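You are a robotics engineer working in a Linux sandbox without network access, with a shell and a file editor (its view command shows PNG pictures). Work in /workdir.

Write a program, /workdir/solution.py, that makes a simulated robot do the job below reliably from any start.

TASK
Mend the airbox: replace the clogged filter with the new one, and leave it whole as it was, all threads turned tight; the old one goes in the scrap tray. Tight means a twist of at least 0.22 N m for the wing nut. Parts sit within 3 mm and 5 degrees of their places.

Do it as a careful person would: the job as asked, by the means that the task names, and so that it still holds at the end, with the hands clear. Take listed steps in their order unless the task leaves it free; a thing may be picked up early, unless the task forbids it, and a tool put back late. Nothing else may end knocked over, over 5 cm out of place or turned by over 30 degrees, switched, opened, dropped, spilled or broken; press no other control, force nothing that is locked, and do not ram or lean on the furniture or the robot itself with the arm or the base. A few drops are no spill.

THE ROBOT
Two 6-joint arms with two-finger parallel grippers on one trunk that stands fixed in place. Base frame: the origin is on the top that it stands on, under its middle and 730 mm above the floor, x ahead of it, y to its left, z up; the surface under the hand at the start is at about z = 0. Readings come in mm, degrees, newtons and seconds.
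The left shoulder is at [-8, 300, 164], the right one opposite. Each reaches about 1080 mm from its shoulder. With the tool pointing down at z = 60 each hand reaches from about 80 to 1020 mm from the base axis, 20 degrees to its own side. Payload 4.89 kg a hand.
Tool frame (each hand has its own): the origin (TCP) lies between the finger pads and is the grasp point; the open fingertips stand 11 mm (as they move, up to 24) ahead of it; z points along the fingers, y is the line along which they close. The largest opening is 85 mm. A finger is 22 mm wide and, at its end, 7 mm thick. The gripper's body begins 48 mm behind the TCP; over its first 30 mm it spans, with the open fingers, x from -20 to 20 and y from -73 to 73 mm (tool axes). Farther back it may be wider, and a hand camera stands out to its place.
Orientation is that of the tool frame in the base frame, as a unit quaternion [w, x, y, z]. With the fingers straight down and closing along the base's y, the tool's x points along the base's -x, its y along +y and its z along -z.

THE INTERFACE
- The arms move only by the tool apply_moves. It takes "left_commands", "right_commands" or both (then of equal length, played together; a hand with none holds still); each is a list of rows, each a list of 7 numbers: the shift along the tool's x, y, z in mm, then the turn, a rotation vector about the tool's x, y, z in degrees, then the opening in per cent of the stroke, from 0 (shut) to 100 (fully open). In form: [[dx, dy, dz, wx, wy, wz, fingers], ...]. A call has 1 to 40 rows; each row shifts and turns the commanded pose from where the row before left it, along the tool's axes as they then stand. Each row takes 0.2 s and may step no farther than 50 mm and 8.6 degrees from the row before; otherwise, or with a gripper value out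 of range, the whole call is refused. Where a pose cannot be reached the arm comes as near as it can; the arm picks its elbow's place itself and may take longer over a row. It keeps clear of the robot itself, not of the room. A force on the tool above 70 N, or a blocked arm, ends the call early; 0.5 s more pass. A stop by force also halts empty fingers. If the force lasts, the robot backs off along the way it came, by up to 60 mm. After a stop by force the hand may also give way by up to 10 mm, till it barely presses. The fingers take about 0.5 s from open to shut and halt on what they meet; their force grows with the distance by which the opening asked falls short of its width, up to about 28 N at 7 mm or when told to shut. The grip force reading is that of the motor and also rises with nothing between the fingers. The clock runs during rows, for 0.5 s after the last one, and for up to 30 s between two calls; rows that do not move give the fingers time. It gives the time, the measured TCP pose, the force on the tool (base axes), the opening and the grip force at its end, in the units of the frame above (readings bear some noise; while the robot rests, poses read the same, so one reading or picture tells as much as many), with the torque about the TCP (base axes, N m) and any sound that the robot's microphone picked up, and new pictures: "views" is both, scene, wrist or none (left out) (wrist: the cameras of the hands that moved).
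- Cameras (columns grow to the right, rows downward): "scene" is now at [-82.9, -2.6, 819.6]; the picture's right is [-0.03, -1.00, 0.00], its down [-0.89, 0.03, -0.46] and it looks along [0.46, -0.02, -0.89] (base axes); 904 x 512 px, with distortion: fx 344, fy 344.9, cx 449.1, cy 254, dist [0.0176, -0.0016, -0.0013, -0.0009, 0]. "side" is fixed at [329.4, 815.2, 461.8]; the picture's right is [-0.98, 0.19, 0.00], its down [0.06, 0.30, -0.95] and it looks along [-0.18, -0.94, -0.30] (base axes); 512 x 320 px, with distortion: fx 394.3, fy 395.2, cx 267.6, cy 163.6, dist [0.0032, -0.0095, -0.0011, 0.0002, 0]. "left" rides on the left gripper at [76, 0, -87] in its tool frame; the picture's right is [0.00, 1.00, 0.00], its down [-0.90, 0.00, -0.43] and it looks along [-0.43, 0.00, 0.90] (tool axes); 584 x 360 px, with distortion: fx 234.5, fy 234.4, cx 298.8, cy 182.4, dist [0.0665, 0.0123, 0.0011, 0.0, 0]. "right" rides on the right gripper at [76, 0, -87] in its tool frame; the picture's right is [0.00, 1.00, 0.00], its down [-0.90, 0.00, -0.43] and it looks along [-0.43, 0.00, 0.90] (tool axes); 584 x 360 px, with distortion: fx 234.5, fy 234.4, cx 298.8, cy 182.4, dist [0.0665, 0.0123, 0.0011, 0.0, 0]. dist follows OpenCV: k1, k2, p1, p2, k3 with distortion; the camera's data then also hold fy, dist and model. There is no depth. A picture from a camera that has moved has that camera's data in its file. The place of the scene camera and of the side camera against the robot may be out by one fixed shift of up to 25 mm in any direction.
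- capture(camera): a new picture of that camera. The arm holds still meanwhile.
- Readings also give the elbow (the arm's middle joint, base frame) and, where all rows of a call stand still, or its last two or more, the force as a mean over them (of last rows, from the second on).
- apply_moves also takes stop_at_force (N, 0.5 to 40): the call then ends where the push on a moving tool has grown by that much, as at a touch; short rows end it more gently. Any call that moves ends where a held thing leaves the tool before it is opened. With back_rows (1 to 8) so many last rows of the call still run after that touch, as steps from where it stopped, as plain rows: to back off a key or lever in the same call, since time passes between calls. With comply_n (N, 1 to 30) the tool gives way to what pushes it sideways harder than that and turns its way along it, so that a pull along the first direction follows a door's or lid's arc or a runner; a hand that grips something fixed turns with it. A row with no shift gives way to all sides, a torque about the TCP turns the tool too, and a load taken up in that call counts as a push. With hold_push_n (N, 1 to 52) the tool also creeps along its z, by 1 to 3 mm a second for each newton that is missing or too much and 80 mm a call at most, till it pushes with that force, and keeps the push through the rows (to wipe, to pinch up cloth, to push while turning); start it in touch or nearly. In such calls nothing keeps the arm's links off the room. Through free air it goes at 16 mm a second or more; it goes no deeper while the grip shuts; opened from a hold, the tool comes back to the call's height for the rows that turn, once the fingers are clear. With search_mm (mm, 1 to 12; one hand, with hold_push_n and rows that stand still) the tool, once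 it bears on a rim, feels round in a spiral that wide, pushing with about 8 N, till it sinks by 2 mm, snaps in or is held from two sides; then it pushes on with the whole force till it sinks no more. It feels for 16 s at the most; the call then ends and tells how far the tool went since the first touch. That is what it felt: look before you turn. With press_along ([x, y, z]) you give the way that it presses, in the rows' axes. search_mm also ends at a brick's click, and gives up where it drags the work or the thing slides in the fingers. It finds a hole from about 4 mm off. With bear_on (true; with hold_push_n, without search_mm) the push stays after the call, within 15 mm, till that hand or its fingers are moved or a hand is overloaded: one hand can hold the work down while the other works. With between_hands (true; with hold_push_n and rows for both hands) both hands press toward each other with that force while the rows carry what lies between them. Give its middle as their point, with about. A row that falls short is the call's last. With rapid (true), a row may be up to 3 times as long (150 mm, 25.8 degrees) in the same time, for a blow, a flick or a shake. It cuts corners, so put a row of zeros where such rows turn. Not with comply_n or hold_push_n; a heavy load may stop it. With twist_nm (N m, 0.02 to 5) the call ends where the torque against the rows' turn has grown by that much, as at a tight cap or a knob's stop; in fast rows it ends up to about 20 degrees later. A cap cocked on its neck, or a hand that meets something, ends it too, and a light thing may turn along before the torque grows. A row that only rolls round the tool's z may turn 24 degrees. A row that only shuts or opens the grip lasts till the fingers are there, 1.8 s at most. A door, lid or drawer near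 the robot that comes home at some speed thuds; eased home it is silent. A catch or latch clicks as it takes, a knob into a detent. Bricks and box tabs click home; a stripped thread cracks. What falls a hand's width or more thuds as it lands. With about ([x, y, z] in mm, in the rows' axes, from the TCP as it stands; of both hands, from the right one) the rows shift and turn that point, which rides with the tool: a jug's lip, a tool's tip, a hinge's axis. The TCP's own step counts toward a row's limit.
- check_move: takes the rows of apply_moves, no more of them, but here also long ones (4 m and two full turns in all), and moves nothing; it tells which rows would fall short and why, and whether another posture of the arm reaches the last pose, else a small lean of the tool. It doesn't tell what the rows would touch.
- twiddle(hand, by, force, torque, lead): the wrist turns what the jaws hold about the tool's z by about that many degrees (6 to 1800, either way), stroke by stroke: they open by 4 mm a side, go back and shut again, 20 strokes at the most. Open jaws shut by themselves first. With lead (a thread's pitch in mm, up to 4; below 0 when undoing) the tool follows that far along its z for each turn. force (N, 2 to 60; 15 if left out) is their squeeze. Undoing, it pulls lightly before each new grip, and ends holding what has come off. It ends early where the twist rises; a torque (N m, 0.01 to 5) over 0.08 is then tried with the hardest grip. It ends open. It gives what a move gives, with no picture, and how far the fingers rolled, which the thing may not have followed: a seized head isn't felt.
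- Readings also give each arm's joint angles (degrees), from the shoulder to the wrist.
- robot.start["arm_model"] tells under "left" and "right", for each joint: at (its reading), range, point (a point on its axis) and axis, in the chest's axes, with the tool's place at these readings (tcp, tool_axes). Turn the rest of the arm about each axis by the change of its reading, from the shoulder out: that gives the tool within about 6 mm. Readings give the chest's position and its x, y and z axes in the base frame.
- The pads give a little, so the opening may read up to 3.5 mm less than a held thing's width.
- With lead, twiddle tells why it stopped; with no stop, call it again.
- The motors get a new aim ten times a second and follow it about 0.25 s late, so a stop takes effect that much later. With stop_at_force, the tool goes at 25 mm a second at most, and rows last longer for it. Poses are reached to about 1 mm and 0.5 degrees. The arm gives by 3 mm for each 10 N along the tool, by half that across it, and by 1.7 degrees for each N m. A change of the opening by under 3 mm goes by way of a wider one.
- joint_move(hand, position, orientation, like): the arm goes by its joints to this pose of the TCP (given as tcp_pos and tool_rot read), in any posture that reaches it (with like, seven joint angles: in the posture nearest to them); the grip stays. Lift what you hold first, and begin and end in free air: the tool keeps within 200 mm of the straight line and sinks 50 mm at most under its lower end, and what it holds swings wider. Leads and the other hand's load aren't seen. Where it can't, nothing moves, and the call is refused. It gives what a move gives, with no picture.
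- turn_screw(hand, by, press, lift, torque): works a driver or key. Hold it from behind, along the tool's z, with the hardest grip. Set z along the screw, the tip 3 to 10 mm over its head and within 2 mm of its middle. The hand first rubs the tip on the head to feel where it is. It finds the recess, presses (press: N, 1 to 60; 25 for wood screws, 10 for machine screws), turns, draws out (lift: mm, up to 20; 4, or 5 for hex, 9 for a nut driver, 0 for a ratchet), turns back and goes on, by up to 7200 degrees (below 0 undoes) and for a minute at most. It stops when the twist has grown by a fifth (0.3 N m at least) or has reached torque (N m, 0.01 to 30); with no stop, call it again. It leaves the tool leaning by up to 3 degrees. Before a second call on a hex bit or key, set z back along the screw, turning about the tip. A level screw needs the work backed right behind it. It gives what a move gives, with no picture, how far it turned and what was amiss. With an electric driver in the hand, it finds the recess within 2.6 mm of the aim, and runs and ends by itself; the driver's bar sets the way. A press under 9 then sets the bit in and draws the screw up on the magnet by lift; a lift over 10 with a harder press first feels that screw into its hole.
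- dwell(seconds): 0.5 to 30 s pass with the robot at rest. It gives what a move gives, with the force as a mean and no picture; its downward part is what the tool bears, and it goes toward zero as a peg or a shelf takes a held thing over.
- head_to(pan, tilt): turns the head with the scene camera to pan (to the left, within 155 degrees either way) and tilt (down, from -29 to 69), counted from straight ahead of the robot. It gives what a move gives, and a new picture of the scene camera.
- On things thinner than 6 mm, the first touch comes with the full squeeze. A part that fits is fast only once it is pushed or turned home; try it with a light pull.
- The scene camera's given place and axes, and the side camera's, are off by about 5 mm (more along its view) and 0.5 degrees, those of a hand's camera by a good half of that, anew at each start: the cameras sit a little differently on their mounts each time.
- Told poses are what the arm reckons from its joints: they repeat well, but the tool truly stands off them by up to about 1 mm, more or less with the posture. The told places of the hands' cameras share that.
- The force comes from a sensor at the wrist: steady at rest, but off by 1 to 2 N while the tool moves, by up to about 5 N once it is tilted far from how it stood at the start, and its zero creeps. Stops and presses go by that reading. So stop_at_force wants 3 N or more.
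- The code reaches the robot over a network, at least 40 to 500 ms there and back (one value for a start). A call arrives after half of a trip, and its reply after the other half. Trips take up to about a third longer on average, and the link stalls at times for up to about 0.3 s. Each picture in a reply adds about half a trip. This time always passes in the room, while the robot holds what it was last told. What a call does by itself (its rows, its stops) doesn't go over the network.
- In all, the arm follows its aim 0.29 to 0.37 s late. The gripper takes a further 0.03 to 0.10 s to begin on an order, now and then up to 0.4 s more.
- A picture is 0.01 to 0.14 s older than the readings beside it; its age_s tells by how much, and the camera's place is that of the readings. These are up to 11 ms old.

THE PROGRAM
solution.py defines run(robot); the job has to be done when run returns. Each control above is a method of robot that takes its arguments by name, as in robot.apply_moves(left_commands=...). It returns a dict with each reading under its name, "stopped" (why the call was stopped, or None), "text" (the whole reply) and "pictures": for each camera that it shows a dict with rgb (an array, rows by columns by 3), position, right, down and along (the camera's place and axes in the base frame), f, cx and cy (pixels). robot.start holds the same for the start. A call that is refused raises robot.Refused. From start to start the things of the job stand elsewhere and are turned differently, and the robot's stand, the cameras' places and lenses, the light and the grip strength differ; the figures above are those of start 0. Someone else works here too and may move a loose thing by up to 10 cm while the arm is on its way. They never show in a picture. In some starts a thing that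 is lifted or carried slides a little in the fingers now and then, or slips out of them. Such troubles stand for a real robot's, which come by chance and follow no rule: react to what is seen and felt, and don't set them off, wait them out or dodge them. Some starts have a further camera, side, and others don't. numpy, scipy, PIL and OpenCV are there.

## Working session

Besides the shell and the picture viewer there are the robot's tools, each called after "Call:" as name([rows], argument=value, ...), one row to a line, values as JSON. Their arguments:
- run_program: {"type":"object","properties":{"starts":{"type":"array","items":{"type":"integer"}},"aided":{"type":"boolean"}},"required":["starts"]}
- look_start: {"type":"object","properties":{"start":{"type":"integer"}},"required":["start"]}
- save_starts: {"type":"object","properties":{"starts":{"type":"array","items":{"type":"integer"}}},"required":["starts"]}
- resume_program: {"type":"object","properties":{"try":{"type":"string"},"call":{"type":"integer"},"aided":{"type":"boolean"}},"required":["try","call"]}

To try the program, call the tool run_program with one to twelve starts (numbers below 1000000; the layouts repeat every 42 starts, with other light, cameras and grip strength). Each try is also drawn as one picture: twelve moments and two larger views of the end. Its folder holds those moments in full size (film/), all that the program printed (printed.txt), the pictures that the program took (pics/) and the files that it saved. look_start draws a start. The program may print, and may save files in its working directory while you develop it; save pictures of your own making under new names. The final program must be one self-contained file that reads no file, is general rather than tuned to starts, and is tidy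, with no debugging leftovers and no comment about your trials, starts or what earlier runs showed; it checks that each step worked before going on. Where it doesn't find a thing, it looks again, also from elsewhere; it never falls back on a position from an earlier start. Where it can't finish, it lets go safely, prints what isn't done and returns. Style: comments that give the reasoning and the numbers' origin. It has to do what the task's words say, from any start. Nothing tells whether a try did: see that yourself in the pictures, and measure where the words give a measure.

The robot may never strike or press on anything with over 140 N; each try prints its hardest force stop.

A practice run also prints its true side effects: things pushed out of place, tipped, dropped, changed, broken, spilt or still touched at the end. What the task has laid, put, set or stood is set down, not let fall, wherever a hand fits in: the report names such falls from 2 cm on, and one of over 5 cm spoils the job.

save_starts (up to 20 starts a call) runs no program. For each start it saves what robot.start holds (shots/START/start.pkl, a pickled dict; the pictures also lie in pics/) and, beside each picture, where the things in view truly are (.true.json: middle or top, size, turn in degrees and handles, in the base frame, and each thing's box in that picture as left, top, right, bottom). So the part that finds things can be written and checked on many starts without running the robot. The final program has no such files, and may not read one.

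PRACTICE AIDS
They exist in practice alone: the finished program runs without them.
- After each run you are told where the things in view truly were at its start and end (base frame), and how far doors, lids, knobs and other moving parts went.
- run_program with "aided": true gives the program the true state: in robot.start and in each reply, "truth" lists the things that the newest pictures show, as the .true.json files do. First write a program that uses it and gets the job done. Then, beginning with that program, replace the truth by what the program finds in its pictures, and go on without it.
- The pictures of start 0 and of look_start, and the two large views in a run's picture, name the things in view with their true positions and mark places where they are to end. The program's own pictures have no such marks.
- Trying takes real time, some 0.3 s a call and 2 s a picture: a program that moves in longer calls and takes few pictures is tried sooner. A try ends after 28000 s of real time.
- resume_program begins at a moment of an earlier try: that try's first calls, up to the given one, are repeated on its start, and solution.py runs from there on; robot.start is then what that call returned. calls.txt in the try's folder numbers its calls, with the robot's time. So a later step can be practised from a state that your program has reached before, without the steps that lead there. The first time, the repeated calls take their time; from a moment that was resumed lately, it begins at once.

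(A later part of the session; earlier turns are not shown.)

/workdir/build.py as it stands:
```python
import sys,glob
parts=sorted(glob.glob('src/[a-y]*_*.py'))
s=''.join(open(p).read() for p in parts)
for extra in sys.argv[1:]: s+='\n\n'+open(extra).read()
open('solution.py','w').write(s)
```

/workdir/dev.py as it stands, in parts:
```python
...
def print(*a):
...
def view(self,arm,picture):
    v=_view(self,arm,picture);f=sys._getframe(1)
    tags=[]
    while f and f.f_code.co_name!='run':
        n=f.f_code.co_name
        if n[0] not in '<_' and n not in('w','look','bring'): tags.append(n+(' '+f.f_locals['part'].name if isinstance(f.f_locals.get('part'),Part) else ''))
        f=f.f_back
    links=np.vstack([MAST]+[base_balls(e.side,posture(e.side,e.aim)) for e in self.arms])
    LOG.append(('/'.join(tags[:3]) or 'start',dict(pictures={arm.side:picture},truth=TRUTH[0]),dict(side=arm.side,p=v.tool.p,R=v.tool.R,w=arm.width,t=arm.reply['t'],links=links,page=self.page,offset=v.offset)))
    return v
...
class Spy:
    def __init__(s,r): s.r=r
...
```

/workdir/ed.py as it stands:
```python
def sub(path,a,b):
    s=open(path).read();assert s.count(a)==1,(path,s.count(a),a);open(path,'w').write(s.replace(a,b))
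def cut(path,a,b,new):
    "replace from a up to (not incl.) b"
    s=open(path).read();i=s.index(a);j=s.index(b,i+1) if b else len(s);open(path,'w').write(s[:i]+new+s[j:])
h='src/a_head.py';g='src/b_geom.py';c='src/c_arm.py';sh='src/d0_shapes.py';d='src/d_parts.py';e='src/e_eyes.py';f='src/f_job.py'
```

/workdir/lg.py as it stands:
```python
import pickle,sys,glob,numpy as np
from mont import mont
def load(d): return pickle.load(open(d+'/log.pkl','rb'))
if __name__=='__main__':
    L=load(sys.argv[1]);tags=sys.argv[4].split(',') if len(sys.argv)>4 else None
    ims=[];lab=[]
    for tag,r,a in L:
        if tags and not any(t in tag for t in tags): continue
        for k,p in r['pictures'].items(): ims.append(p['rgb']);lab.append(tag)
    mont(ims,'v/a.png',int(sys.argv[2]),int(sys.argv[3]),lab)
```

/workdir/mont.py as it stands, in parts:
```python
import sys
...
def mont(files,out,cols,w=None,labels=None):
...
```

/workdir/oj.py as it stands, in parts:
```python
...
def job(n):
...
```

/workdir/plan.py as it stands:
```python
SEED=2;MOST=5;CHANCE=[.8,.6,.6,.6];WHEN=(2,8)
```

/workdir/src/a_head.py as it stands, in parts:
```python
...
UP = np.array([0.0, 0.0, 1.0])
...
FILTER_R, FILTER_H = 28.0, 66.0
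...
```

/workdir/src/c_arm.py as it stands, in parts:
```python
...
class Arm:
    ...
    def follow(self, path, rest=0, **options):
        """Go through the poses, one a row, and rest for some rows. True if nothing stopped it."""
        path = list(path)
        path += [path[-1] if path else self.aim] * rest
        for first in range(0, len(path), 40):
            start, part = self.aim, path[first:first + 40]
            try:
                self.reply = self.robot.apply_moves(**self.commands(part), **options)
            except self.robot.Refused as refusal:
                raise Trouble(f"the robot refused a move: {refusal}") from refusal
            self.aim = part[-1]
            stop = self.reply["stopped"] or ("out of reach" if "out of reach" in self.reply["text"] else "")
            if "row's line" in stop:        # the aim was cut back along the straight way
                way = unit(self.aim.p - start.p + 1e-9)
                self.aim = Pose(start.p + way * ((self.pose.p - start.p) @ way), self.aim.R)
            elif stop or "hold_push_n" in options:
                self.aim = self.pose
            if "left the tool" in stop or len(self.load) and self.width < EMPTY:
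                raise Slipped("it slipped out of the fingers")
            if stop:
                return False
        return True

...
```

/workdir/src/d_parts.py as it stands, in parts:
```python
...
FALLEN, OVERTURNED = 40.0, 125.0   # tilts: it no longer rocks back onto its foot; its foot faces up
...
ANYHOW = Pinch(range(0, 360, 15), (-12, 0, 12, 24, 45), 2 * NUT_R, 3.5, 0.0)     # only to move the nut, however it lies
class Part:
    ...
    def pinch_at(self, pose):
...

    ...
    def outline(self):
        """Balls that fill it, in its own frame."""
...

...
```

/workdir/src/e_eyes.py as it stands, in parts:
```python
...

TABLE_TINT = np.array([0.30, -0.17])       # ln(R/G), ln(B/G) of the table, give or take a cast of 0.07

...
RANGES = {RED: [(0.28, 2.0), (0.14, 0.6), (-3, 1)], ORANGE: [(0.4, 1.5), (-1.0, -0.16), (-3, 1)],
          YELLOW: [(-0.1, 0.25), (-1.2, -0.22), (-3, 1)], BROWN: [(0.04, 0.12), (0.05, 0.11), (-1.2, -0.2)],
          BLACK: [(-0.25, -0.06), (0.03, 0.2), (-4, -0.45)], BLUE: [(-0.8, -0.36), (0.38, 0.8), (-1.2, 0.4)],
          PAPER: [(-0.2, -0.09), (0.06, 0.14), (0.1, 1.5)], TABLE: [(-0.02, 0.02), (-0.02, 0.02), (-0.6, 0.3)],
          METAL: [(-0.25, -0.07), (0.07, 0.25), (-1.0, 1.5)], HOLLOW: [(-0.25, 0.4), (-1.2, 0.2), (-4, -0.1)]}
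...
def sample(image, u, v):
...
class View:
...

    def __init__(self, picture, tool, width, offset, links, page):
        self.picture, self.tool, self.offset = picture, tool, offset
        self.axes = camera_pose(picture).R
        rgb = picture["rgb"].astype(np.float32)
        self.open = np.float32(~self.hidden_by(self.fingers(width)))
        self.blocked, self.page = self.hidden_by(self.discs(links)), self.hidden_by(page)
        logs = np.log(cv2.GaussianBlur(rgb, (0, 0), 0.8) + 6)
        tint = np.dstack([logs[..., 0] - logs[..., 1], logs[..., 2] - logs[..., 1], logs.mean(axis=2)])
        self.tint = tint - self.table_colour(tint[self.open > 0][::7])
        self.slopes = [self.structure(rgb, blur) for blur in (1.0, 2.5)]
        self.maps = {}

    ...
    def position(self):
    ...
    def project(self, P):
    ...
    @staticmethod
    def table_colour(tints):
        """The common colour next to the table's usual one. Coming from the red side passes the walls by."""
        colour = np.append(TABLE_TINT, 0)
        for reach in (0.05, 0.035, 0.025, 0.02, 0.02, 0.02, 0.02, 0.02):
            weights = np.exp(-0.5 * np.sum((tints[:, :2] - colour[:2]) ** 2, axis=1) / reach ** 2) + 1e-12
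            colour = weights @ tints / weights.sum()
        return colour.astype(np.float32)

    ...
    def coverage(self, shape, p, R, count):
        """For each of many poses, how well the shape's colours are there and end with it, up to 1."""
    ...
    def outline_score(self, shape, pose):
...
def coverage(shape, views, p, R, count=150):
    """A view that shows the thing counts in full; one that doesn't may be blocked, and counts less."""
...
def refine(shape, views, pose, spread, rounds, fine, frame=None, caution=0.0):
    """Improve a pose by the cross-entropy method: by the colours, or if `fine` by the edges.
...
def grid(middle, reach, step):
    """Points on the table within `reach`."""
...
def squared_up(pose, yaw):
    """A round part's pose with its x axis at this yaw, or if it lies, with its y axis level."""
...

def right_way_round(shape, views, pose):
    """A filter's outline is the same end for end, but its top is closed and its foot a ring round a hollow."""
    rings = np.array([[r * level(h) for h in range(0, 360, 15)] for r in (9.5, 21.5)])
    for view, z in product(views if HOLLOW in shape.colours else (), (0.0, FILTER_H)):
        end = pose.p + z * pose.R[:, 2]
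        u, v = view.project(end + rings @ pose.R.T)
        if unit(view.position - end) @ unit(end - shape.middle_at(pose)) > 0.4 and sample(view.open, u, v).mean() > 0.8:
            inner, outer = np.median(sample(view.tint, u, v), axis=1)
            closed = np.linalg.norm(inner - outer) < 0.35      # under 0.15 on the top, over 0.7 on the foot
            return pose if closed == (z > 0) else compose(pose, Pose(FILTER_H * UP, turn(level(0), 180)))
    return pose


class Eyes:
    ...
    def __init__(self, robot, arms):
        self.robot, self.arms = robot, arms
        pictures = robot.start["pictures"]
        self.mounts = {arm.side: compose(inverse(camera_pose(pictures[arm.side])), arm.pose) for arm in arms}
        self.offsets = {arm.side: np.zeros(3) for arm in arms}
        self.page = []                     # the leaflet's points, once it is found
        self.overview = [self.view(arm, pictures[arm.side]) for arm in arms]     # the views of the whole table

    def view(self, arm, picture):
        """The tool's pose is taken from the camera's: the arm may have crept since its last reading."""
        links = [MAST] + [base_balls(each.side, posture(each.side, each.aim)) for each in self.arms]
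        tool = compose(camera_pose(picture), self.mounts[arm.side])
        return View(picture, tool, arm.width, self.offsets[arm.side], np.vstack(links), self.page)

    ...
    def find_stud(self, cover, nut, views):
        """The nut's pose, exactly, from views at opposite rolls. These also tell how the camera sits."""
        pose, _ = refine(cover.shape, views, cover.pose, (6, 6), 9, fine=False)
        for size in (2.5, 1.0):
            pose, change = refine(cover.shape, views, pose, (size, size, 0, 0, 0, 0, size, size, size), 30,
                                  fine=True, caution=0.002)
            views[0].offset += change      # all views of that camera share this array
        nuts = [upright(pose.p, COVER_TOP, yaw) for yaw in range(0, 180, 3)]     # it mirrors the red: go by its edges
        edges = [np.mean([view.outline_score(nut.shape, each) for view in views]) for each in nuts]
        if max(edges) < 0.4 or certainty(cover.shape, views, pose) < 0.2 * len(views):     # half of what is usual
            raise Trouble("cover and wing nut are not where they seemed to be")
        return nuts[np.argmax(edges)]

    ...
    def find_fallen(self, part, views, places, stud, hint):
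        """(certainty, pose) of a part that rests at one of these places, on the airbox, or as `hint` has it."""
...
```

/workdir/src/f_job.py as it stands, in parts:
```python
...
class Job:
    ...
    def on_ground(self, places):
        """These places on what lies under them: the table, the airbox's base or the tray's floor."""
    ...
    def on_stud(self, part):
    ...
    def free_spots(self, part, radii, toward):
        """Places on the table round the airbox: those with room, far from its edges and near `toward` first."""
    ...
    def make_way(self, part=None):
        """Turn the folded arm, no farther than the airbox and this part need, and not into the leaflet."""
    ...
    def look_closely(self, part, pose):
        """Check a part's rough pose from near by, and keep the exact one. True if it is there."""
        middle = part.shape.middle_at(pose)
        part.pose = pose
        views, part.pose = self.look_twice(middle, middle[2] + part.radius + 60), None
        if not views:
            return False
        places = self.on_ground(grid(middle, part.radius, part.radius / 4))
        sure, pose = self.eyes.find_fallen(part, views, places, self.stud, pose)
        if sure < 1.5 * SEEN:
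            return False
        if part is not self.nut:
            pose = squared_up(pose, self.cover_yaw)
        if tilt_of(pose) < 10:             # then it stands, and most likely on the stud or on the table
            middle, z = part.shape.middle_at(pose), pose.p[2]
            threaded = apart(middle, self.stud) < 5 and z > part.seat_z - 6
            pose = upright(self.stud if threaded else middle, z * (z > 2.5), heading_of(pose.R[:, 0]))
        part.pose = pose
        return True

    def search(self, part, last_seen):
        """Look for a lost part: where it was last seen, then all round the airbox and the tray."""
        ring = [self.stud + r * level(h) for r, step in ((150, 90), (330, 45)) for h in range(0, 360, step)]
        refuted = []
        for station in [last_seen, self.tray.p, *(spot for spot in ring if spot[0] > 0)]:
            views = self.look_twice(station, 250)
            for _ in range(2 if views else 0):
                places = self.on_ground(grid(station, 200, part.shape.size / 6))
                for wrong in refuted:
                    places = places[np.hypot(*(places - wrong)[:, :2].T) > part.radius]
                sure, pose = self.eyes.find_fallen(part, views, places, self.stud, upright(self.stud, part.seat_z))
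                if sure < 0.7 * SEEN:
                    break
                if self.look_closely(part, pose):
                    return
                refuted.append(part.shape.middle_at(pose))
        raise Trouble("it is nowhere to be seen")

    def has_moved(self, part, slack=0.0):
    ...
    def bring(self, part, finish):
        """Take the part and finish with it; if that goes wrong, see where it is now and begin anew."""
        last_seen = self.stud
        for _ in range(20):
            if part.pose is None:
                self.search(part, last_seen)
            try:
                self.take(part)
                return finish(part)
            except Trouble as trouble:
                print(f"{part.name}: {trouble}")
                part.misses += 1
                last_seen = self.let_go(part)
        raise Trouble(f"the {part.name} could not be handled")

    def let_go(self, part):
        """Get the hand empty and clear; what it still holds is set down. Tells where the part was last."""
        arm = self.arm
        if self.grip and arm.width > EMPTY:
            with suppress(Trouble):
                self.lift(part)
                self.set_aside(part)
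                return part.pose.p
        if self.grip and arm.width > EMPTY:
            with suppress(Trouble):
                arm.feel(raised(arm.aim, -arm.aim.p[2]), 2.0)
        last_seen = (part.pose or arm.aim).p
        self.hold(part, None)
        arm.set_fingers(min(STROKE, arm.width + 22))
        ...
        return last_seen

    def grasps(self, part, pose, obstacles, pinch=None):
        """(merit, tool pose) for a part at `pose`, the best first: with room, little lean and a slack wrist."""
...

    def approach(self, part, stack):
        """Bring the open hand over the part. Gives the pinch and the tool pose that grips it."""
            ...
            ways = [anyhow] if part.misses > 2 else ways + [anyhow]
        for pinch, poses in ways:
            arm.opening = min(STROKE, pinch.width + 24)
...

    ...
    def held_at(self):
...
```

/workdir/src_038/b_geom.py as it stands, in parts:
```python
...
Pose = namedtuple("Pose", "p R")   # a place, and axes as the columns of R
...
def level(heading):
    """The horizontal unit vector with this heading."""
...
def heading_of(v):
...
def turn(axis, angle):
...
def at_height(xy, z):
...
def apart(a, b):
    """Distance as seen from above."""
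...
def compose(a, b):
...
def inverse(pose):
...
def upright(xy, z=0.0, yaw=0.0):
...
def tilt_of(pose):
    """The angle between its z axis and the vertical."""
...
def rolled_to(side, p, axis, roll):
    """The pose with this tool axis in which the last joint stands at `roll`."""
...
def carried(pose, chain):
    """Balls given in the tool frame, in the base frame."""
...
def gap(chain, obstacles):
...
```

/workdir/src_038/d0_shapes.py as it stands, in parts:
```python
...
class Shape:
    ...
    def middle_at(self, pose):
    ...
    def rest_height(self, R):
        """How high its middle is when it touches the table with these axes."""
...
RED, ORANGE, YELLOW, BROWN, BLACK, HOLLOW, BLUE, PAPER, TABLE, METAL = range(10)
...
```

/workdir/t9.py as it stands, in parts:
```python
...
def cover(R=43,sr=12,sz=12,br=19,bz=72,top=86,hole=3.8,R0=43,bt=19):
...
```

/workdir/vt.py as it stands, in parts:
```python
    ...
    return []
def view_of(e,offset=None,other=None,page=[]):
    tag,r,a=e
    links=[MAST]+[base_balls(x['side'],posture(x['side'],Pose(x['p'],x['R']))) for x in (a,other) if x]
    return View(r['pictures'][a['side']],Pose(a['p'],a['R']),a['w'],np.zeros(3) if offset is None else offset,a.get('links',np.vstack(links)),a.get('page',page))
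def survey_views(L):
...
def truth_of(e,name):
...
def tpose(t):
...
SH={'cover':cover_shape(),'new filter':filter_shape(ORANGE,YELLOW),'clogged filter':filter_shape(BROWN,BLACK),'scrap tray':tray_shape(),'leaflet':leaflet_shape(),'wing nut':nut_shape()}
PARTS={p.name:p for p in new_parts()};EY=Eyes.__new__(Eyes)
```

```bash
cd /workdir && cat > t53.py <<'EOF'
from vt import *
import os
sh=SH['clogged filter']
runs=sorted(glob.glob('runs/04[167]_*')+glob.glob('runs/03[34]_*'))
rows=[]
for r in runs:
    if not os.path.exists(r+'/log.pkl'): continue
    L=load(r);out=[]
    for i,e in enumerate(L):
        if 'clogged' not in e[0] or 'regard' in e[0] or not e[1]['truth'] or 'links' not in e[2]: continue
        t=truth_of(e,'clogged filter')
        if not t or t.get('tilt',0)>5: continue
        P=tpose(t);v=view_of(e,e[2]['offset'])
        ring=np.array([P.p+66*UP+rr*level(h) for rr in (12,20) for h in range(0,360,20)])[None]
        u,w=v.project(ring);ok=sample(v.open,u,w)[0]>.9
        if ok.mean()<.6: continue
        tint=np.median(sample(v.tint,u,w)[0][ok],axis=0)
        P2,_=refine(sh,[v],P,(1,1,1),15,True,caution=.002)
        out.append((i,'S' if P.p[2]>70 else 'T' if P.p[2]>2 else '-',tint,v.coverage(sh,P2.p[None],P2.R[None],300)[0],v.outline_score(sh,P2)))
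        if len(out)>=3: break
    print(r[5:],' | '.join(f'{i}{k} {t} c{c:.2f} e{o:.2f}' for i,k,t,c,o in out),flush=True)
EOF
OMP_NUM_THREADS=1 python3 t53.py
```

```text
033_start1 16T [ 0.08  0.06 -0.31] c0.77 e1.56
033_start13 17T [ 0.09  0.04 -0.41] c0.64 e1.49
033_start16 18T [ 0.06  0.06 -0.36] c0.76 e1.46
033_start20 17T [ 0.07  0.06 -0.26] c0.66 e1.74
033_start23 17T [ 0.07  0.06 -0.34] c0.74 e1.52
033_start27 25T [ 0.08  0.06 -0.39] c0.78 e1.61
033_start37 17T [ 0.08  0.05 -0.4 ] c0.55 e1.67
033_start38 24T [ 0.06  0.08 -0.31] c0.77 e1.47
033_start4 17T [ 0.08  0.05 -0.53] c0.61 e1.56
033_start6 21T [ 0.09  0.05 -0.56] c0.66 e1.46
033_start8 17T [ 0.06  0.06 -0.38] c0.74 e1.56
033_start9 26T [ 0.07  0.05 -0.34] c0.78 e1.56
034_start16 23T [ 0.08  0.05 -0.46] c0.45 e1.53
034_start23 17T [ 0.07  0.07 -0.34] c0.45 e1.55
034_start27 
034_start46 17T [ 0.08  0.04 -0.53] c0.56 e1.47
034_start47 15- [ 0.05  0.08 -0.16] c0.63 e1.28 | 16- [ 0.07  0.06 -0.23] c0.74 e1.26 | 17- [ 0.08  0.04 -0.45] c0.77 e1.44
034_start49 17T [ 0.07  0.05 -0.51] c0.59 e1.61
034_start52 17T [ 0.09  0.04 -0.48] c0.41 e1.52
034_start53 17T [ 0.07  0.06 -0.49] c0.60 e1.57
034_start59 17T [ 0.08  0.06 -0.4 ] c0.34 e1.54
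034_start70 17T [ 0.08  0.04 -0.41] c0.40 e1.57
034_start79 17T [ 0.07  0.07 -0.37] c0.39 e1.60
034_start81 17T [ 0.07  0.06 -0.26] c0.61 e1.70
041_start100 18T [ 0.06  0.07 -0.25] c0.44 e1.60
041_start101 18T [ 0.08  0.06 -0.46] c0.70 e1.38
041_start102 79T [ 0.09  0.04 -0.48] c0.59 e1.60
041_start103 17T [ 0.09  0.04 -0.47] c0.43 e1.58
041_start104 17T [ 0.08  0.05 -0.47] c0.47 e1.65
041_start13 18T [ 0.09  0.04 -0.48] c0.52 e1.49
041_start16 
041_start27 17T [ 0.09  0.05 -0.46] c0.60 e1.72
041_start38 21T [ 0.08  0.05 -0.46] c0.60 e1.63
041_start8 18T [ 0.07  0.06 -0.51] c0.67 e1.51
041_start81 
041_start9 24T [ 0.07  0.05 -0.47] c0.70 e1.59
046_start0 
046_start10 51T [ 0.08  0.04 -0.49] c0.61 e1.52
046_start17 54T [ 0.07  0.06 -0.48] c0.72 e1.58
046_start18 17T [ 0.08  0.05 -0.44] c0.57 e1.58
046_start21 30T [ 0.09  0.05 -0.49] c0.57 e1.61
046_start23 48T [ 0.07  0.07 -0.37] c0.43 e1.53
046_start25 46T [ 0.08  0.06 -0.44] c0.64 e1.68
046_start3 24T [ 0.08  0.05 -0.28] c0.37 e1.60
046_start37 24T [ 0.06  0.06 -0.45] c0.72 e1.54
046_start4 48T [ 0.08  0.06 -0.44] c0.44 e1.69
047_start10 46S [ 0.06  0.06 -0.29] c0.31 e1.03 | 47S [ 0.06  0.06 -0.27] c0.27 e1.02 | 48S [ 0.06  0.06 -0.3 ] c0.26 e0.98
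047_start102 53T [ 0.09  0.04 -0.48] c0.57 e1.60
047_start16 18T [ 0.08  0.05 -0.46] c0.42 e1.54
047_start17 56T [ 0.07  0.06 -0.46] c0.72 e1.60
047_start18 40S [ 0.07  0.06 -0.28] c0.41 e1.19 | 41S [ 0.06  0.08 -0.25] c0.45 e1.04 | 42S [ 0.05  0.08 -0.25] c0.42 e1.12
047_start21 58T [ 0.09  0.04 -0.46] c0.58 e1.69
047_start27 
047_start3 67T [ 0.08  0.05 -0.43] c0.50 e1.62
047_start38 28T [ 0.08  0.05 -0.43] c0.54 e1.66
047_start41 15S [ 0.06  0.08 -0.05] c-0.07 e1.08 | 16S [ 0.06  0.08 -0.04] c-0.12 e1.20 | 19S [-0.02  0.01  0.2 ] c-0.44 e1.25
047_start6 47T [ 0.09  0.04 -0.52] c0.59 e1.51
047_start81 60T [ 0.08  0.05 -0.27] c0.50 e1.70
```

```bash
cd /workdir && cat > t54.py <<'EOF'
from vt import *
import os
sh=SH['clogged filter']
runs=sorted(glob.glob('runs/04[167]_*')+glob.glob('runs/03[34]_*'))
res={}
for r in runs:
    if not os.path.exists(r+'/log.pkl'): continue
    L=load(r);out=[];k=0
    for i,e in enumerate(L):
        if not e[1]['truth'] or 'links' not in e[2] or 'regard' in e[0]: continue
        t=truth_of(e,'clogged filter');c=truth_of(e,'cover')
        if not t or t.get('tilt',0)>5 or abs(t['centre'][2]-111)>3 or (c and apart(c['centre'],t['centre'])<100): continue
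        P=tpose(t);v=view_of(e,e[2]['offset'])
        if np.linalg.norm(v.position-P.p)>330 or v.position[2]<230: continue
        ring=np.array([P.p+66*UP+rr*level(h) for rr in (12,20) for h in range(0,360,20)])[None]
        u,w=v.project(ring);ok=sample(v.open,u,w)[0]>.9
        if ok.mean()<.95: continue
        tint=np.median(sample(v.tint,u,w)[0][ok],axis=0)
        P2,_=refine(sh,[v],P,(1,1,1),15,True,caution=.002)
        cs=[]
        for top in (-.2,.15):
            RANGES[BROWN][2]=(-1.2,top);v.maps={}
            cs.append(v.coverage(sh,P2.p[None],P2.R[None],300)[0])
        out.append(f'{i} {tint} c{cs[0]:.2f}>{cs[1]:.2f} e{v.outline_score(sh,P2):.2f}')
        if len(out)>=3: break
    if out: print(r[5:],' | '.join(out),flush=True)
EOF
OMP_NUM_THREADS=1 python3 t54.py; sed -i 's/^sh=SH/RANGES[BROWN][2]=(-1.2,.15);sh=SH/' t53.py; OMP_NUM_THREADS=1 python3 t53.py | tail -22
```

```text
046_start23 36 [ 0.07  0.06 -0.16] c0.14>0.24 e1.29
047_start10 46 [ 0.06  0.06 -0.29] c0.31>0.31 e1.03 | 47 [ 0.06  0.06 -0.27] c0.27>0.27 e1.02 | 48 [ 0.06  0.06 -0.3 ] c0.26>0.26 e0.98
047_start18 40 [ 0.07  0.06 -0.28] c0.41>0.41 e1.19 | 41 [ 0.06  0.08 -0.25] c0.45>0.45 e1.04 | 42 [ 0.05  0.08 -0.25] c0.42>0.43 e1.12
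047_start21 31 [0.05 0.09 0.03] c-0.58>0.45 e1.37
047_start3 12 [ 0.07  0.06 -0.17] c0.27>0.32 e1.21
047_start41 15 [ 0.06  0.08 -0.05] c-0.07>0.59 e1.08 | 16 [ 0.06  0.08 -0.04] c-0.12>0.60 e1.20 | 21 [0.   0.   0.04] c-0.81>-0.69 e1.28
046_start0 
046_start10 51T [ 0.08  0.04 -0.49] c0.61 e1.52
046_start17 54T [ 0.07  0.06 -0.48] c0.72 e1.58
046_start18 17T [ 0.08  0.05 -0.44] c0.57 e1.58
046_start21 30T [ 0.09  0.05 -0.49] c0.57 e1.61
046_start23 48T [ 0.07  0.07 -0.37] c0.43 e1.53
046_start25 46T [ 0.08  0.06 -0.44] c0.64 e1.68
046_start3 24T [ 0.08  0.05 -0.28] c0.37 e1.60
046_start37 24T [ 0.06  0.06 -0.45] c0.72 e1.54
046_start4 48T [ 0.08  0.06 -0.44] c0.44 e1.69
047_start10 46S [ 0.06  0.06 -0.29] c0.31 e1.03 | 47S [ 0.06  0.06 -0.27] c0.27 e1.02 | 48S [ 0.06  0.06 -0.3 ] c0.26 e0.98
047_start102 53T [ 0.09  0.04 -0.48] c0.57 e1.60
047_start16 18T [ 0.08  0.05 -0.46] c0.42 e1.54
047_start17 56T [ 0.07  0.06 -0.46] c0.72 e1.60
047_start18 40S [ 0.07  0.06 -0.28] c0.41 e1.19 | 41S [ 0.06  0.08 -0.25] c0.45 e1.04 | 42S [ 0.05  0.08 -0.25] c0.43 e1.12
047_start21 58T [ 0.09  0.04 -0.46] c0.58 e1.69
047_start27 
047_start3 67T [ 0.08  0.05 -0.43] c0.50 e1.62
047_start38 28T [ 0.08  0.05 -0.43] c0.54 e1.66
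047_start41 15S [ 0.06  0.08 -0.05] c0.59 e1.08 | 16S [ 0.06  0.08 -0.04] c0.60 e1.20 | 19S [-0.02  0.01  0.2 ] c-0.41 e1.25
047_start6 47T [ 0.09  0.04 -0.52] c0.59 e1.51
047_start81 60T [ 0.08  0.05 -0.27] c0.50 e1.70
```

```bash
cd /workdir && python3 - <<'EOF'
from ed import *
sub(e,"BROWN: [(0.04, 0.12), (0.05, 0.11), (-1.2, -0.2)]","BROWN: [(0.04, 0.12), (0.05, 0.11), (-1.2, 0.15)]")
EOF
cat > t55.py <<'EOF'
from vt import *
import os
for r in sorted(glob.glob('runs/047_*')):
    L=load(r);C=[]
    side=L[-1][2]['side']
    for i,e in enumerate(L):
        if e[2]['side']!=side: continue
        rgb=e[1]['pictures'][side]['rgb'].astype(np.float32)
        v=view_of(e)
        logs = np.log(cv2.GaussianBlur(rgb, (0, 0), 0.8) + 6)
        C.append((i,*(np.array([logs[0,0,0]-logs[0,0,1],logs[0,0,2]-logs[0,0,1],logs[0,0].mean()])-v.tint[0,0])))
    C=np.array(C);m=np.median(C[:7,1:],axis=0);d=C[:,1:]-m
    bad=np.where(np.hypot(d[:,0],d[:,1])>.035)[0]
    print(r[5:],len(C),m,'sd',d.std(axis=0),'p5/95',np.percentile(d,[5,95],axis=0).T.ravel(),'bad',[(int(C[b,0]),d[b].round(2).tolist()) for b in bad][:5],len(bad),flush=True)
EOF
OMP_NUM_THREADS=1 python3 t55.py
```

```text
047_start10 94 [ 0.21 -0.16  4.63] sd [0.01 0.02 0.11] p5/95 [-0.02  0.03 -0.04  0.02 -0.27  0.1 ] bad [(16, [0.03, -0.04, -0.32]), (18, [0.03, -0.04, -0.36]), (19, [0.03, -0.04, -0.24]), (20, [0.03, -0.04, -0.24]), (21, [0.04, -0.05, -0.28])] 11
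047_start102 76 [ 0.16 -0.19  4.75] sd [0.01 0.01 0.08] p5/95 [-0.02  0.02 -0.02  0.02 -0.16  0.11] bad [(13, [-0.02, 0.03, -0.04]), (38, [-0.03, 0.03, 0.09]), (39, [-0.03, 0.03, -0.03]), (54, [0.03, -0.04, -0.16]), (55, [0.02, -0.03, -0.12])] 6
047_start16 79 [ 0.22 -0.2   4.48] sd [0.01 0.01 0.07] p5/95 [-0.01  0.01 -0.02  0.02 -0.1   0.13] bad [(2, [-0.02, 0.03, 0.16])] 1
047_start17 70 [ 0.22 -0.15  4.65] sd [0.01 0.01 0.11] p5/95 [-0.01  0.02 -0.03  0.01 -0.27  0.08] bad [(13, [0.02, -0.03, -0.29]), (18, [0.02, -0.03, -0.22]), (24, [0.02, -0.03, -0.2]), (46, [0.03, -0.04, -0.23]), (47, [0.03, -0.04, -0.17])] 5
047_start18 64 [ 0.15 -0.16  4.71] sd [0.01 0.01 0.09] p5/95 [-0.01  0.02 -0.03  0.02 -0.19  0.07] bad [(51, [0.02, -0.03, -0.31]), (53, [0.02, -0.03, -0.21])] 2
047_start21 138 [ 0.17 -0.17  4.73] sd [0.01 0.01 0.11] p5/95 [-0.01  0.02 -0.03  0.01 -0.25  0.11] bad [(30, [0.02, -0.03, -0.3]), (31, [0.02, -0.03, -0.25]), (34, [0.03, -0.03, -0.28]), (35, [0.02, -0.03, -0.15]), (36, [0.02, -0.03, -0.17])] 9
047_start27 114 [ 0.22 -0.17  4.73] sd [0.01 0.01 0.07] p5/95 [-0.01  0.01 -0.01  0.01 -0.04  0.16] bad [(37, [0.03, -0.04, -0.27]), (38, [0.03, -0.04, -0.25])] 2
047_start3 81 [ 0.18 -0.15  4.58] sd [0.01 0.01 0.08] p5/95 [-0.02  0.01 -0.01  0.02 -0.16  0.08] bad [(44, [-0.02, 0.03, -0.03])] 1
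047_start38 63 [ 0.22 -0.22  4.72] sd [0.01 0.02 0.08] p5/95 [-0.03  0.01 -0.02  0.03 -0.11  0.19] bad [(22, [-0.02, 0.03, 0.12]), (23, [-0.03, 0.03, 0.17]), (24, [-0.03, 0.04, 0.21]), (27, [-0.03, 0.03, 0.2]), (28, [-0.03, 0.03, 0.22])] 10
047_start41 34 [ 0.11 -0.16  4.66] sd [0.03 0.02 0.11] p5/95 [-0.01  0.1  -0.01  0.06 -0.22  0.12] bad [(2, [-0.03, 0.03, 0.05]), (12, [0.11, 0.06, -0.37]), (14, [0.09, 0.04, -0.03]), (18, [0.09, 0.04, -0.08]), (19, [0.08, 0.07, -0.05])] 7
047_start6 61 [ 0.15 -0.17  4.63] sd [0.02 0.02 0.14] p5/95 [-0.02  0.03 -0.03  0.02 -0.22  0.14] bad [(0, [0.02, -0.03, -0.23]), (40, [-0.02, 0.03, 0.11]), (42, [0.03, -0.04, -0.17]), (43, [0.03, -0.04, -0.22]), (46, [0.14, -0.02, -0.87])] 9
047_start81 75 [ 0.19 -0.19  4.81] sd [0.01 0.01 0.09] p5/95 [-0.01  0.02 -0.02  0.01 -0.2   0.06] bad [] 0
```

```bash
cd /workdir && python3 - <<'EOF'
from ed import *
sub(e,"def __init__(self, picture, tool, width, offset, links, page):","def __init__(self, picture, tool, width, offset, links, page, table):")
sub(e,"        self.tint = tint - self.table_colour(tint[self.open > 0][::7])\n","        self.table = self.table_colour(tint[self.open > 0][::7], table)\n        self.tint = tint - self.table\n")
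sub(e,'''    def table_colour(tints):
        """The common colour next to the table's usual one. Coming from the red side passes the walls by."""
        colour = np.append(TABLE_TINT, 0)
''','''    def table_colour(tints, colour):
        """The common colour next to the one expected."""
''')
sub(e,"TABLE_TINT = np.array([0.30, -0.17])       # ln(R/G), ln(B/G) of the table, give or take a cast of 0.07","# ln(R/G), ln(B/G) of the table; a little too red, so that the search for it passes the walls' colour by.\nTABLE_TINT = np.array([0.30, -0.17])")
sub(e,"        self.page = []                     # the leaflet's points, once it is found\n","        self.page = []                     # the leaflet's points, once it is found\n        self.table_tint = TABLE_TINT\n")
sub(e,"np.vstack(links), self.page)","np.vstack(links), self.page, self.table_tint)")
sub(e,'''These also tell how the camera sits."""
''','''These also tell how the camera sits and sees."""
        self.table_tint = np.median([view.table for view in views], axis=0)
''')
sub('vt.py',"def view_of(e,offset=None,other=None,page=[]):","def view_of(e,offset=None,other=None,page=[],table=TABLE_TINT):")
sub('vt.py',"a.get('page',page))","a.get('page',page),a.get('table',table))")
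sub('dev.py',"offset=v.offset)","offset=v.offset,table=self.table_tint)")
EOF
cat > t56.py <<'EOF'
from vt import *
L=load('runs/047_start41');P=PARTS['clogged filter'];stud=np.array([130,-100.1,0])
tab=np.median([view_of(e).table for e in L[6:10]],axis=0);print([e[0] for e in L[6:10]],tab)
for i in (15,27,29,31):
    V=[view_of(e,e[2]['offset'],table=tab) for e in L[i:i+2]]
    s,p=EY.find_fallen(P,V,grid(stud,28 if i>27 else 200,11),stud,upright(stud,78))
    print(i,[v.table-tab for v in V],s,p.p,tilt_of(p))
EOF
OMP_NUM_THREADS=1 python3 t56.py; grep -B1 -A3 "cannot reach" runs/047_start27/out.txt | cut -c1-250 | head; awk '$0 ~ /60[0-9]\.[0-9]/' runs/047_start27/calls.txt | cut -c1-200 | head -20
```

```text
['look_twice/survey', 'look_twice/survey', 'look_twice/survey', 'look_twice/survey'] [ 0.11 -0.16  4.66]
15 [array([ 0.  ,  0.  , -0.07], dtype=float32), array([-0.  , -0.  ,  0.09], dtype=float32)] 1.447825125240962 [ 130.79 -100.03   76.13] 1.0862110949287038
27 [array([-0.  ,  0.02,  0.11], dtype=float32), array([0.  , 0.01, 0.03], dtype=float32)] 0.467433320188848 [129.96 -97.89  78.36] 0.730147994507263
29 [array([ 0.  , -0.01,  0.07], dtype=float32), array([ 0.  , -0.  ,  0.11], dtype=float32)] 1.2762504777880208 [ 129.43 -100.54   76.54] 0.1770861216441876
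31 [array([ 0.  , -0.  ,  0.02], dtype=float32), array([ 0.  , -0.01,  0.04], dtype=float32)] 1.281387519064305 [ 129.57 -100.49   76.5 ] 0.23646848287143113
   608.8 #44 take clogged filter -> RAISED @[97.9 31.  43.2]/y-86/t157 w80.0 r141 F[-0.5  1.2  0.7] T0.08
clogged filter: the left arm cannot reach [97. 29. 37.]
   613.9 #44 let_go clogged filter -> [ 94.6 -23.4  32.3] @[112.7  46.9  93.6]/y-86/t157 w84.8 r137 F[-0.9  0.7  0. ] T0.06
   627.8 #46 find_fallen clogged filter . . [ 129.9 -100.2  194.5] [ 129.9 -100.2   78. ]/y0/t0 -> (1.06, [94.2 43.2 28.7]/y1/t85) 
   640.9 #48 find_fallen clogged filter . . [ 129.9 -100.2  194.5] [94.2 43.2 28.7]/y1/t85 -> (1.18, [94.2 43.2 28.7]/y1/t85) 
307 600.8 s apply_moves
308 602.2 s apply_moves
309 603.6 s apply_moves
310 605.0 s apply_moves
311 606.4 s apply_moves
312 608.8 s apply_moves
```

```bash
cd /workdir && python3 - <<'EOF'
from lg import load
from mont import mont
L=load('runs/047_start27')
ix=[40,41,42,43,44,47]
mont([list(L[i][1]['pictures'].values())[0]['rgb'] for i in ix],'v/a.png',3,584,[str(i) for i in ix])
print([[t for t in L[i][1]['truth'] if 'clog' in t['name']] for i in (43,47)])
EOF
```

```text
[[{'name': 'clogged filter', 'centre': [94.0, 9.0, 30.0], 'size': [53.0, 56.0, 66.0], 'yaw': 173.0, 'tilt': 96, 'foot_top_z': [-11.0, 71.0]}], [{'name': 'clogged filter', 'centre': [94.0, 9.0, 30.0], 'size': [53.0, 56.0, 66.0], 'yaw': 173.0, 'tilt': 96, 'foot_top_z': [-11.0, 71.0]}]]
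```

View /workdir/v/a.png

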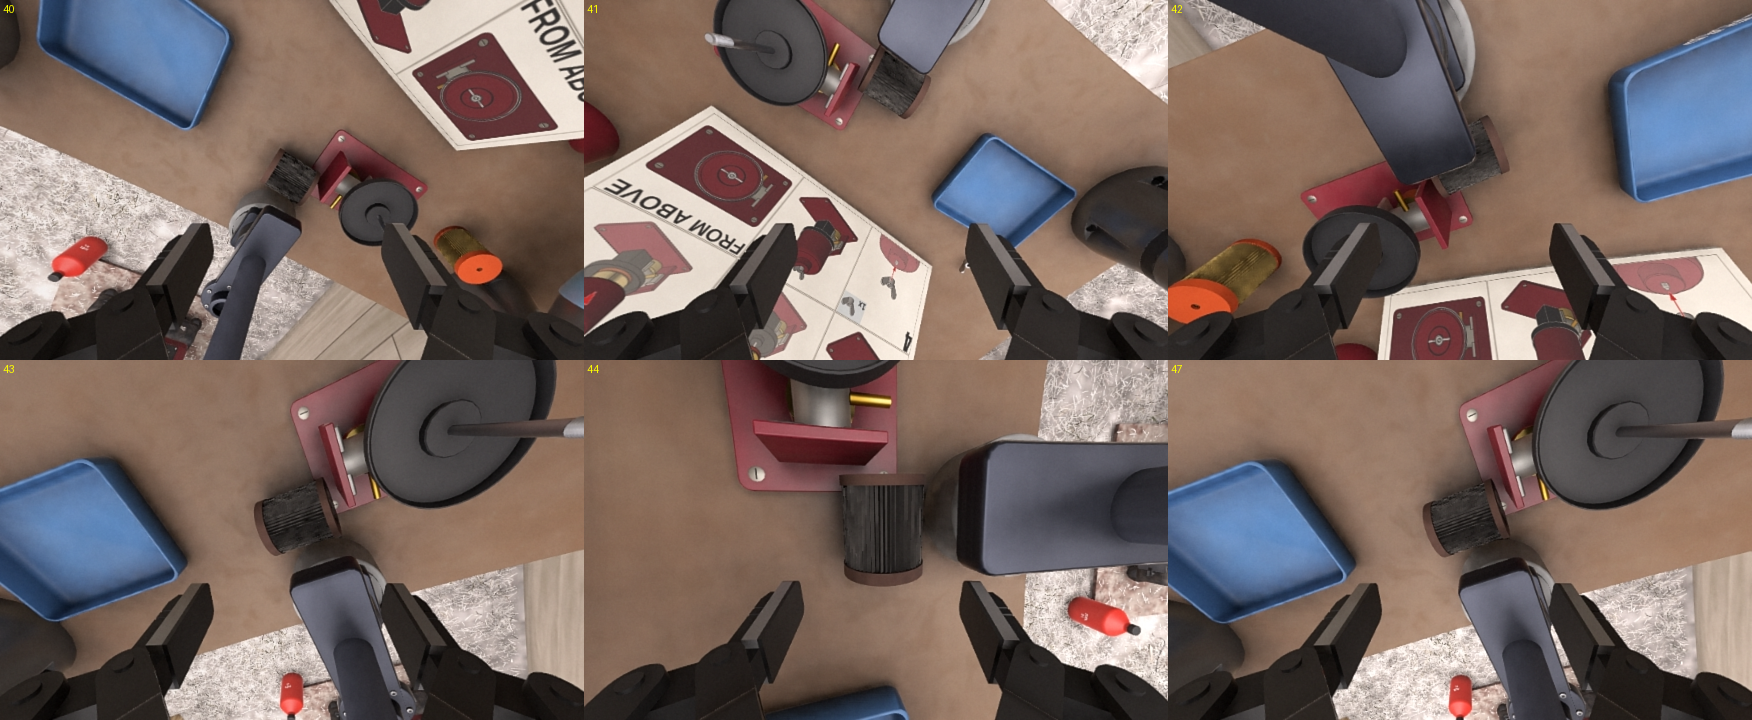

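```bash
cd /workdir && python3 - <<'EOF'
from ed import *
cut(f,"    def approach(self, part, stack):","        for pinch, poses in ways:",'''    def ways(self, part):
        """(pinch, poses to try it at): the proper one and, as the part may lie hemmed in, one just to move it."""
        pose = part.pose
        proper = part.pinch_at(pose), [pose]
        if part is self.nut and not self.on_stud(part):
            spare = ANYHOW, [upright(p, p[2]) for p in self.on_ground(grid(part.shape.middle_at(pose), 7, 7))]
        elif part is self.nut or tilt_of(pose) < FALLEN:
            return [proper]
        else:
            spare = part.overturned_pinch, [pose if part is self.cover else end_for_end(pose)]
        return [spare, proper] if part.misses > 2 else [proper, spare]

    def approach(self, part, stack):
        """Bring the open hand over the part. Gives the pinch and the tool pose that grips it."""
        arm, obstacles = self.arm, self.obstacles(part, *stack, "tray")
''')
sub(f,"        for pinch, poses in ways:","        for pinch, poses in self.ways(part):")
sub(e,"def right_way_round(shape, views, pose):",'''def end_for_end(pose):
    return compose(pose, Pose(FILTER_H * UP, turn(level(0), 180)))


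def right_way_round(shape, views, pose):''')
sub(e,"else compose(pose, Pose(FILTER_H * UP, turn(level(0), 180)))\n    return pose","else end_for_end(pose)\n    return pose")
sub(c,'''            self.aim = part[-1]
            stop = self.reply["stopped"] or ("out of reach" if "out of reach" in self.reply["text"] else "")
''','''            self.aim = part[-1]
            stop, short = self.reply["stopped"] or "", "out of reach" in self.reply["text"]
''')
sub(c,'''            elif stop or "hold_push_n" in options:''','''            elif stop or short or "hold_push_n" in options:''')
sub(c,'''            if stop:
                return False
''','''            if stop or short and np.linalg.norm(self.aim.p - part[-1].p) > 8:     # a grip can spare that much
                return False
''')
EOF
cat > t57.py <<'EOF'
from oj import *
import sys
# how many random resting places near the airbox have a way?
rng=np.random.default_rng(int(sys.argv[1]))
for n in [int(a) for a in sys.argv[2:]]:
    for name in ('old','cover'):
        j=job(n);part=getattr(j,name)
        j.nut.pose=None
        if name=='old': j.cover.pose=upright(j.free_spots(j.cover,range(170,311,20),j.stud)[0])
        part.pose=None;res=[];bad=[]
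        while len(res)<25:
            xy=j.stud+rng.uniform(70,220)*level(rng.uniform(0,360))
            R=turn(UP,rng.uniform(0,360))@turn(level(0),90)
            pose=Pose(at_height(xy,part.shape.rest_height(R))-R@part.shape.middle,R)
            ob=j.obstacles()
            if gap(carried(pose,part.outline()),[ob[0],*ob[3:]])<-2 or xy[0]<j.table[0][0]+30: continue
            part.pose=pose;part.misses=1
            j.arm.aim=rolled_to(j.arm.side,at_height(j.stud,260),-UP,0)
            j.make_way(part)
            try:
                pinch,tool=j.approach(part,[]);g=compose(inverse(pose),tool)
                res.append('R' if pinch.width<10 else 'F' if name=='old' and g.p[2]<33 and False else '.')
                ob2=j.obstacles(part,'tray')
                if not any(m>-500 for m,_ in j.grasps(part,pose,ob2)): res[-1]='S'
            except Trouble: res.append('X');bad.append((xy[:2].round().tolist(),round(heading_of(R[:,2]))))
            part.pose=None
        print(n,name,''.join(res),bad,flush=True)
EOF
OMP_NUM_THREADS=1 timeout 560 python3 t57.py 1 27 0 > /tmp/a.txt & OMP_NUM_THREADS=1 timeout 560 python3 t57.py 2 3 17 > /tmp/b.txt; wait; cat /tmp/a.txt /tmp/b.txt
```

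```text
27 old ....X....S...........X... [([122.0, 0.0], -180), ([276.0, -228.0], 148)]
27 cover ....X.................... [([214.0, -234.0], 172)]
0 old ....S..............X..... [([89.0, -211.0], 104)]
0 cover .....S....X.........X.... [([27.0, -98.0], -55), ([144.0, -203.0], 164)]
3 old ......................... []
3 cover .......................X. [([66.0, 121.0], 38)]
17 old ...........X............. [([338.0, 66.0], -170)]
17 cover .........R............... []
```

```bash
cd /workdir && python3 - <<'EOF'
from ed import *
sub(f,'''        if part is not self.nut:
            pose = squared_up(pose, self.cover_yaw)
        if tilt_of(pose) < 10:             # then''','''        if tilt_of(pose) < 10:             # then''')
sub(f,"for station in [last_seen, self.tray.p,","for station in [last_seen.p, self.tray.p,")
sub(f,'''                if self.look_closely(part, pose):
                    return
''','''                if self.look_closely(part, pose):
                    if part is not self.nut:
                        part.pose = squared_up(part.pose, heading_of(last_seen.R[:, 0]))
                    return
''')
sub(f,"        last_seen = self.stud\n","        last_seen = upright(self.stud)\n")
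sub(f,"                return part.pose.p\n","                return part.pose\n")
sub(f,"        last_seen = (part.pose or arm.aim).p\n","        last_seen = part.pose or (self.held_at() if self.grip else arm.aim)\n")
EOF
cp -r src src_047; cat dev_drop.py; echo 'SEED=3;MOST=4;CHANCE=[.25,.8,.8,.8];WHEN=(3,12)' > plan.py; python3 build.py dev.py dev_slip.py plan.py
```

```text
# forced drops: PLAN = {step index: [part indices dropped before it]}
import random
def drop(self, part):
    rnd=self.rnd;arm=self.arm
    for _ in range(600):
        spot=at_height(self.stud,0)+rnd.uniform(110,300)*level(rnd.uniform(0,360))
        if min(*(spot[:2]-self.table[0]),*(self.table[1]-spot[:2]))<(170 if part is not self.nut else 110): continue
        h=rnd.uniform(*HEIGHT);tilt=rnd.uniform(68,82) if part is not self.nut else rnd.uniform(45,59)
        if part is self.nut: h+=25
        R=turn(level(rnd.uniform(0,360)),tilt)@turn(UP,rnd.uniform(0,360))
        place=Pose(at_height(spot,h+part.shape.rest_height(R))-R@part.shape.middle,R)
        tool=self.tool_for(place)
        if 180-tilt_of(tool)<60 and abs(tool.R[2,1])<0.4 and arm.clearance(tool,self.obstacles(),85)>8 and arm.try_travel(tool,self.obstacles()): break
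    else: raise Trouble('no drop place')
    print('  DROP',part.name,_f(place))
    self.hold(part,None);arm.set_fingers(85);arm.follow([],rest=10)
    self.search(part,spot)
    print('DROPPED',part.name,'found',_f(part.pose))
_steps=Job.steps
def steps(self):
    s=_steps(self);out=[]
    self.rnd=random.Random(int(abs(self.arms[0].pose.p.sum()+self.arms[1].pose.p.sum())*10)+int(self.eyes.overview[0].picture['rgb'].sum()))
    def one(k):
        part=self.parts[k];lean=part.lean
        for _ in range(4):
            if part.pose is not None and tilt_of(part.pose)<8: break
            self.bring(part,self.set_aside)
            print('RESTORED',part.name,_f(part.pose))
        if k: part.lean=24
        self.bring(part,lambda p:drop(self,p));part.lean=lean
    for i,step in enumerate(s[:LAST]):
        out+=[('drop',lambda k=k:one(k)) for k in PLAN.get(i,[])]+[step]
    return out
Job.steps=steps
```

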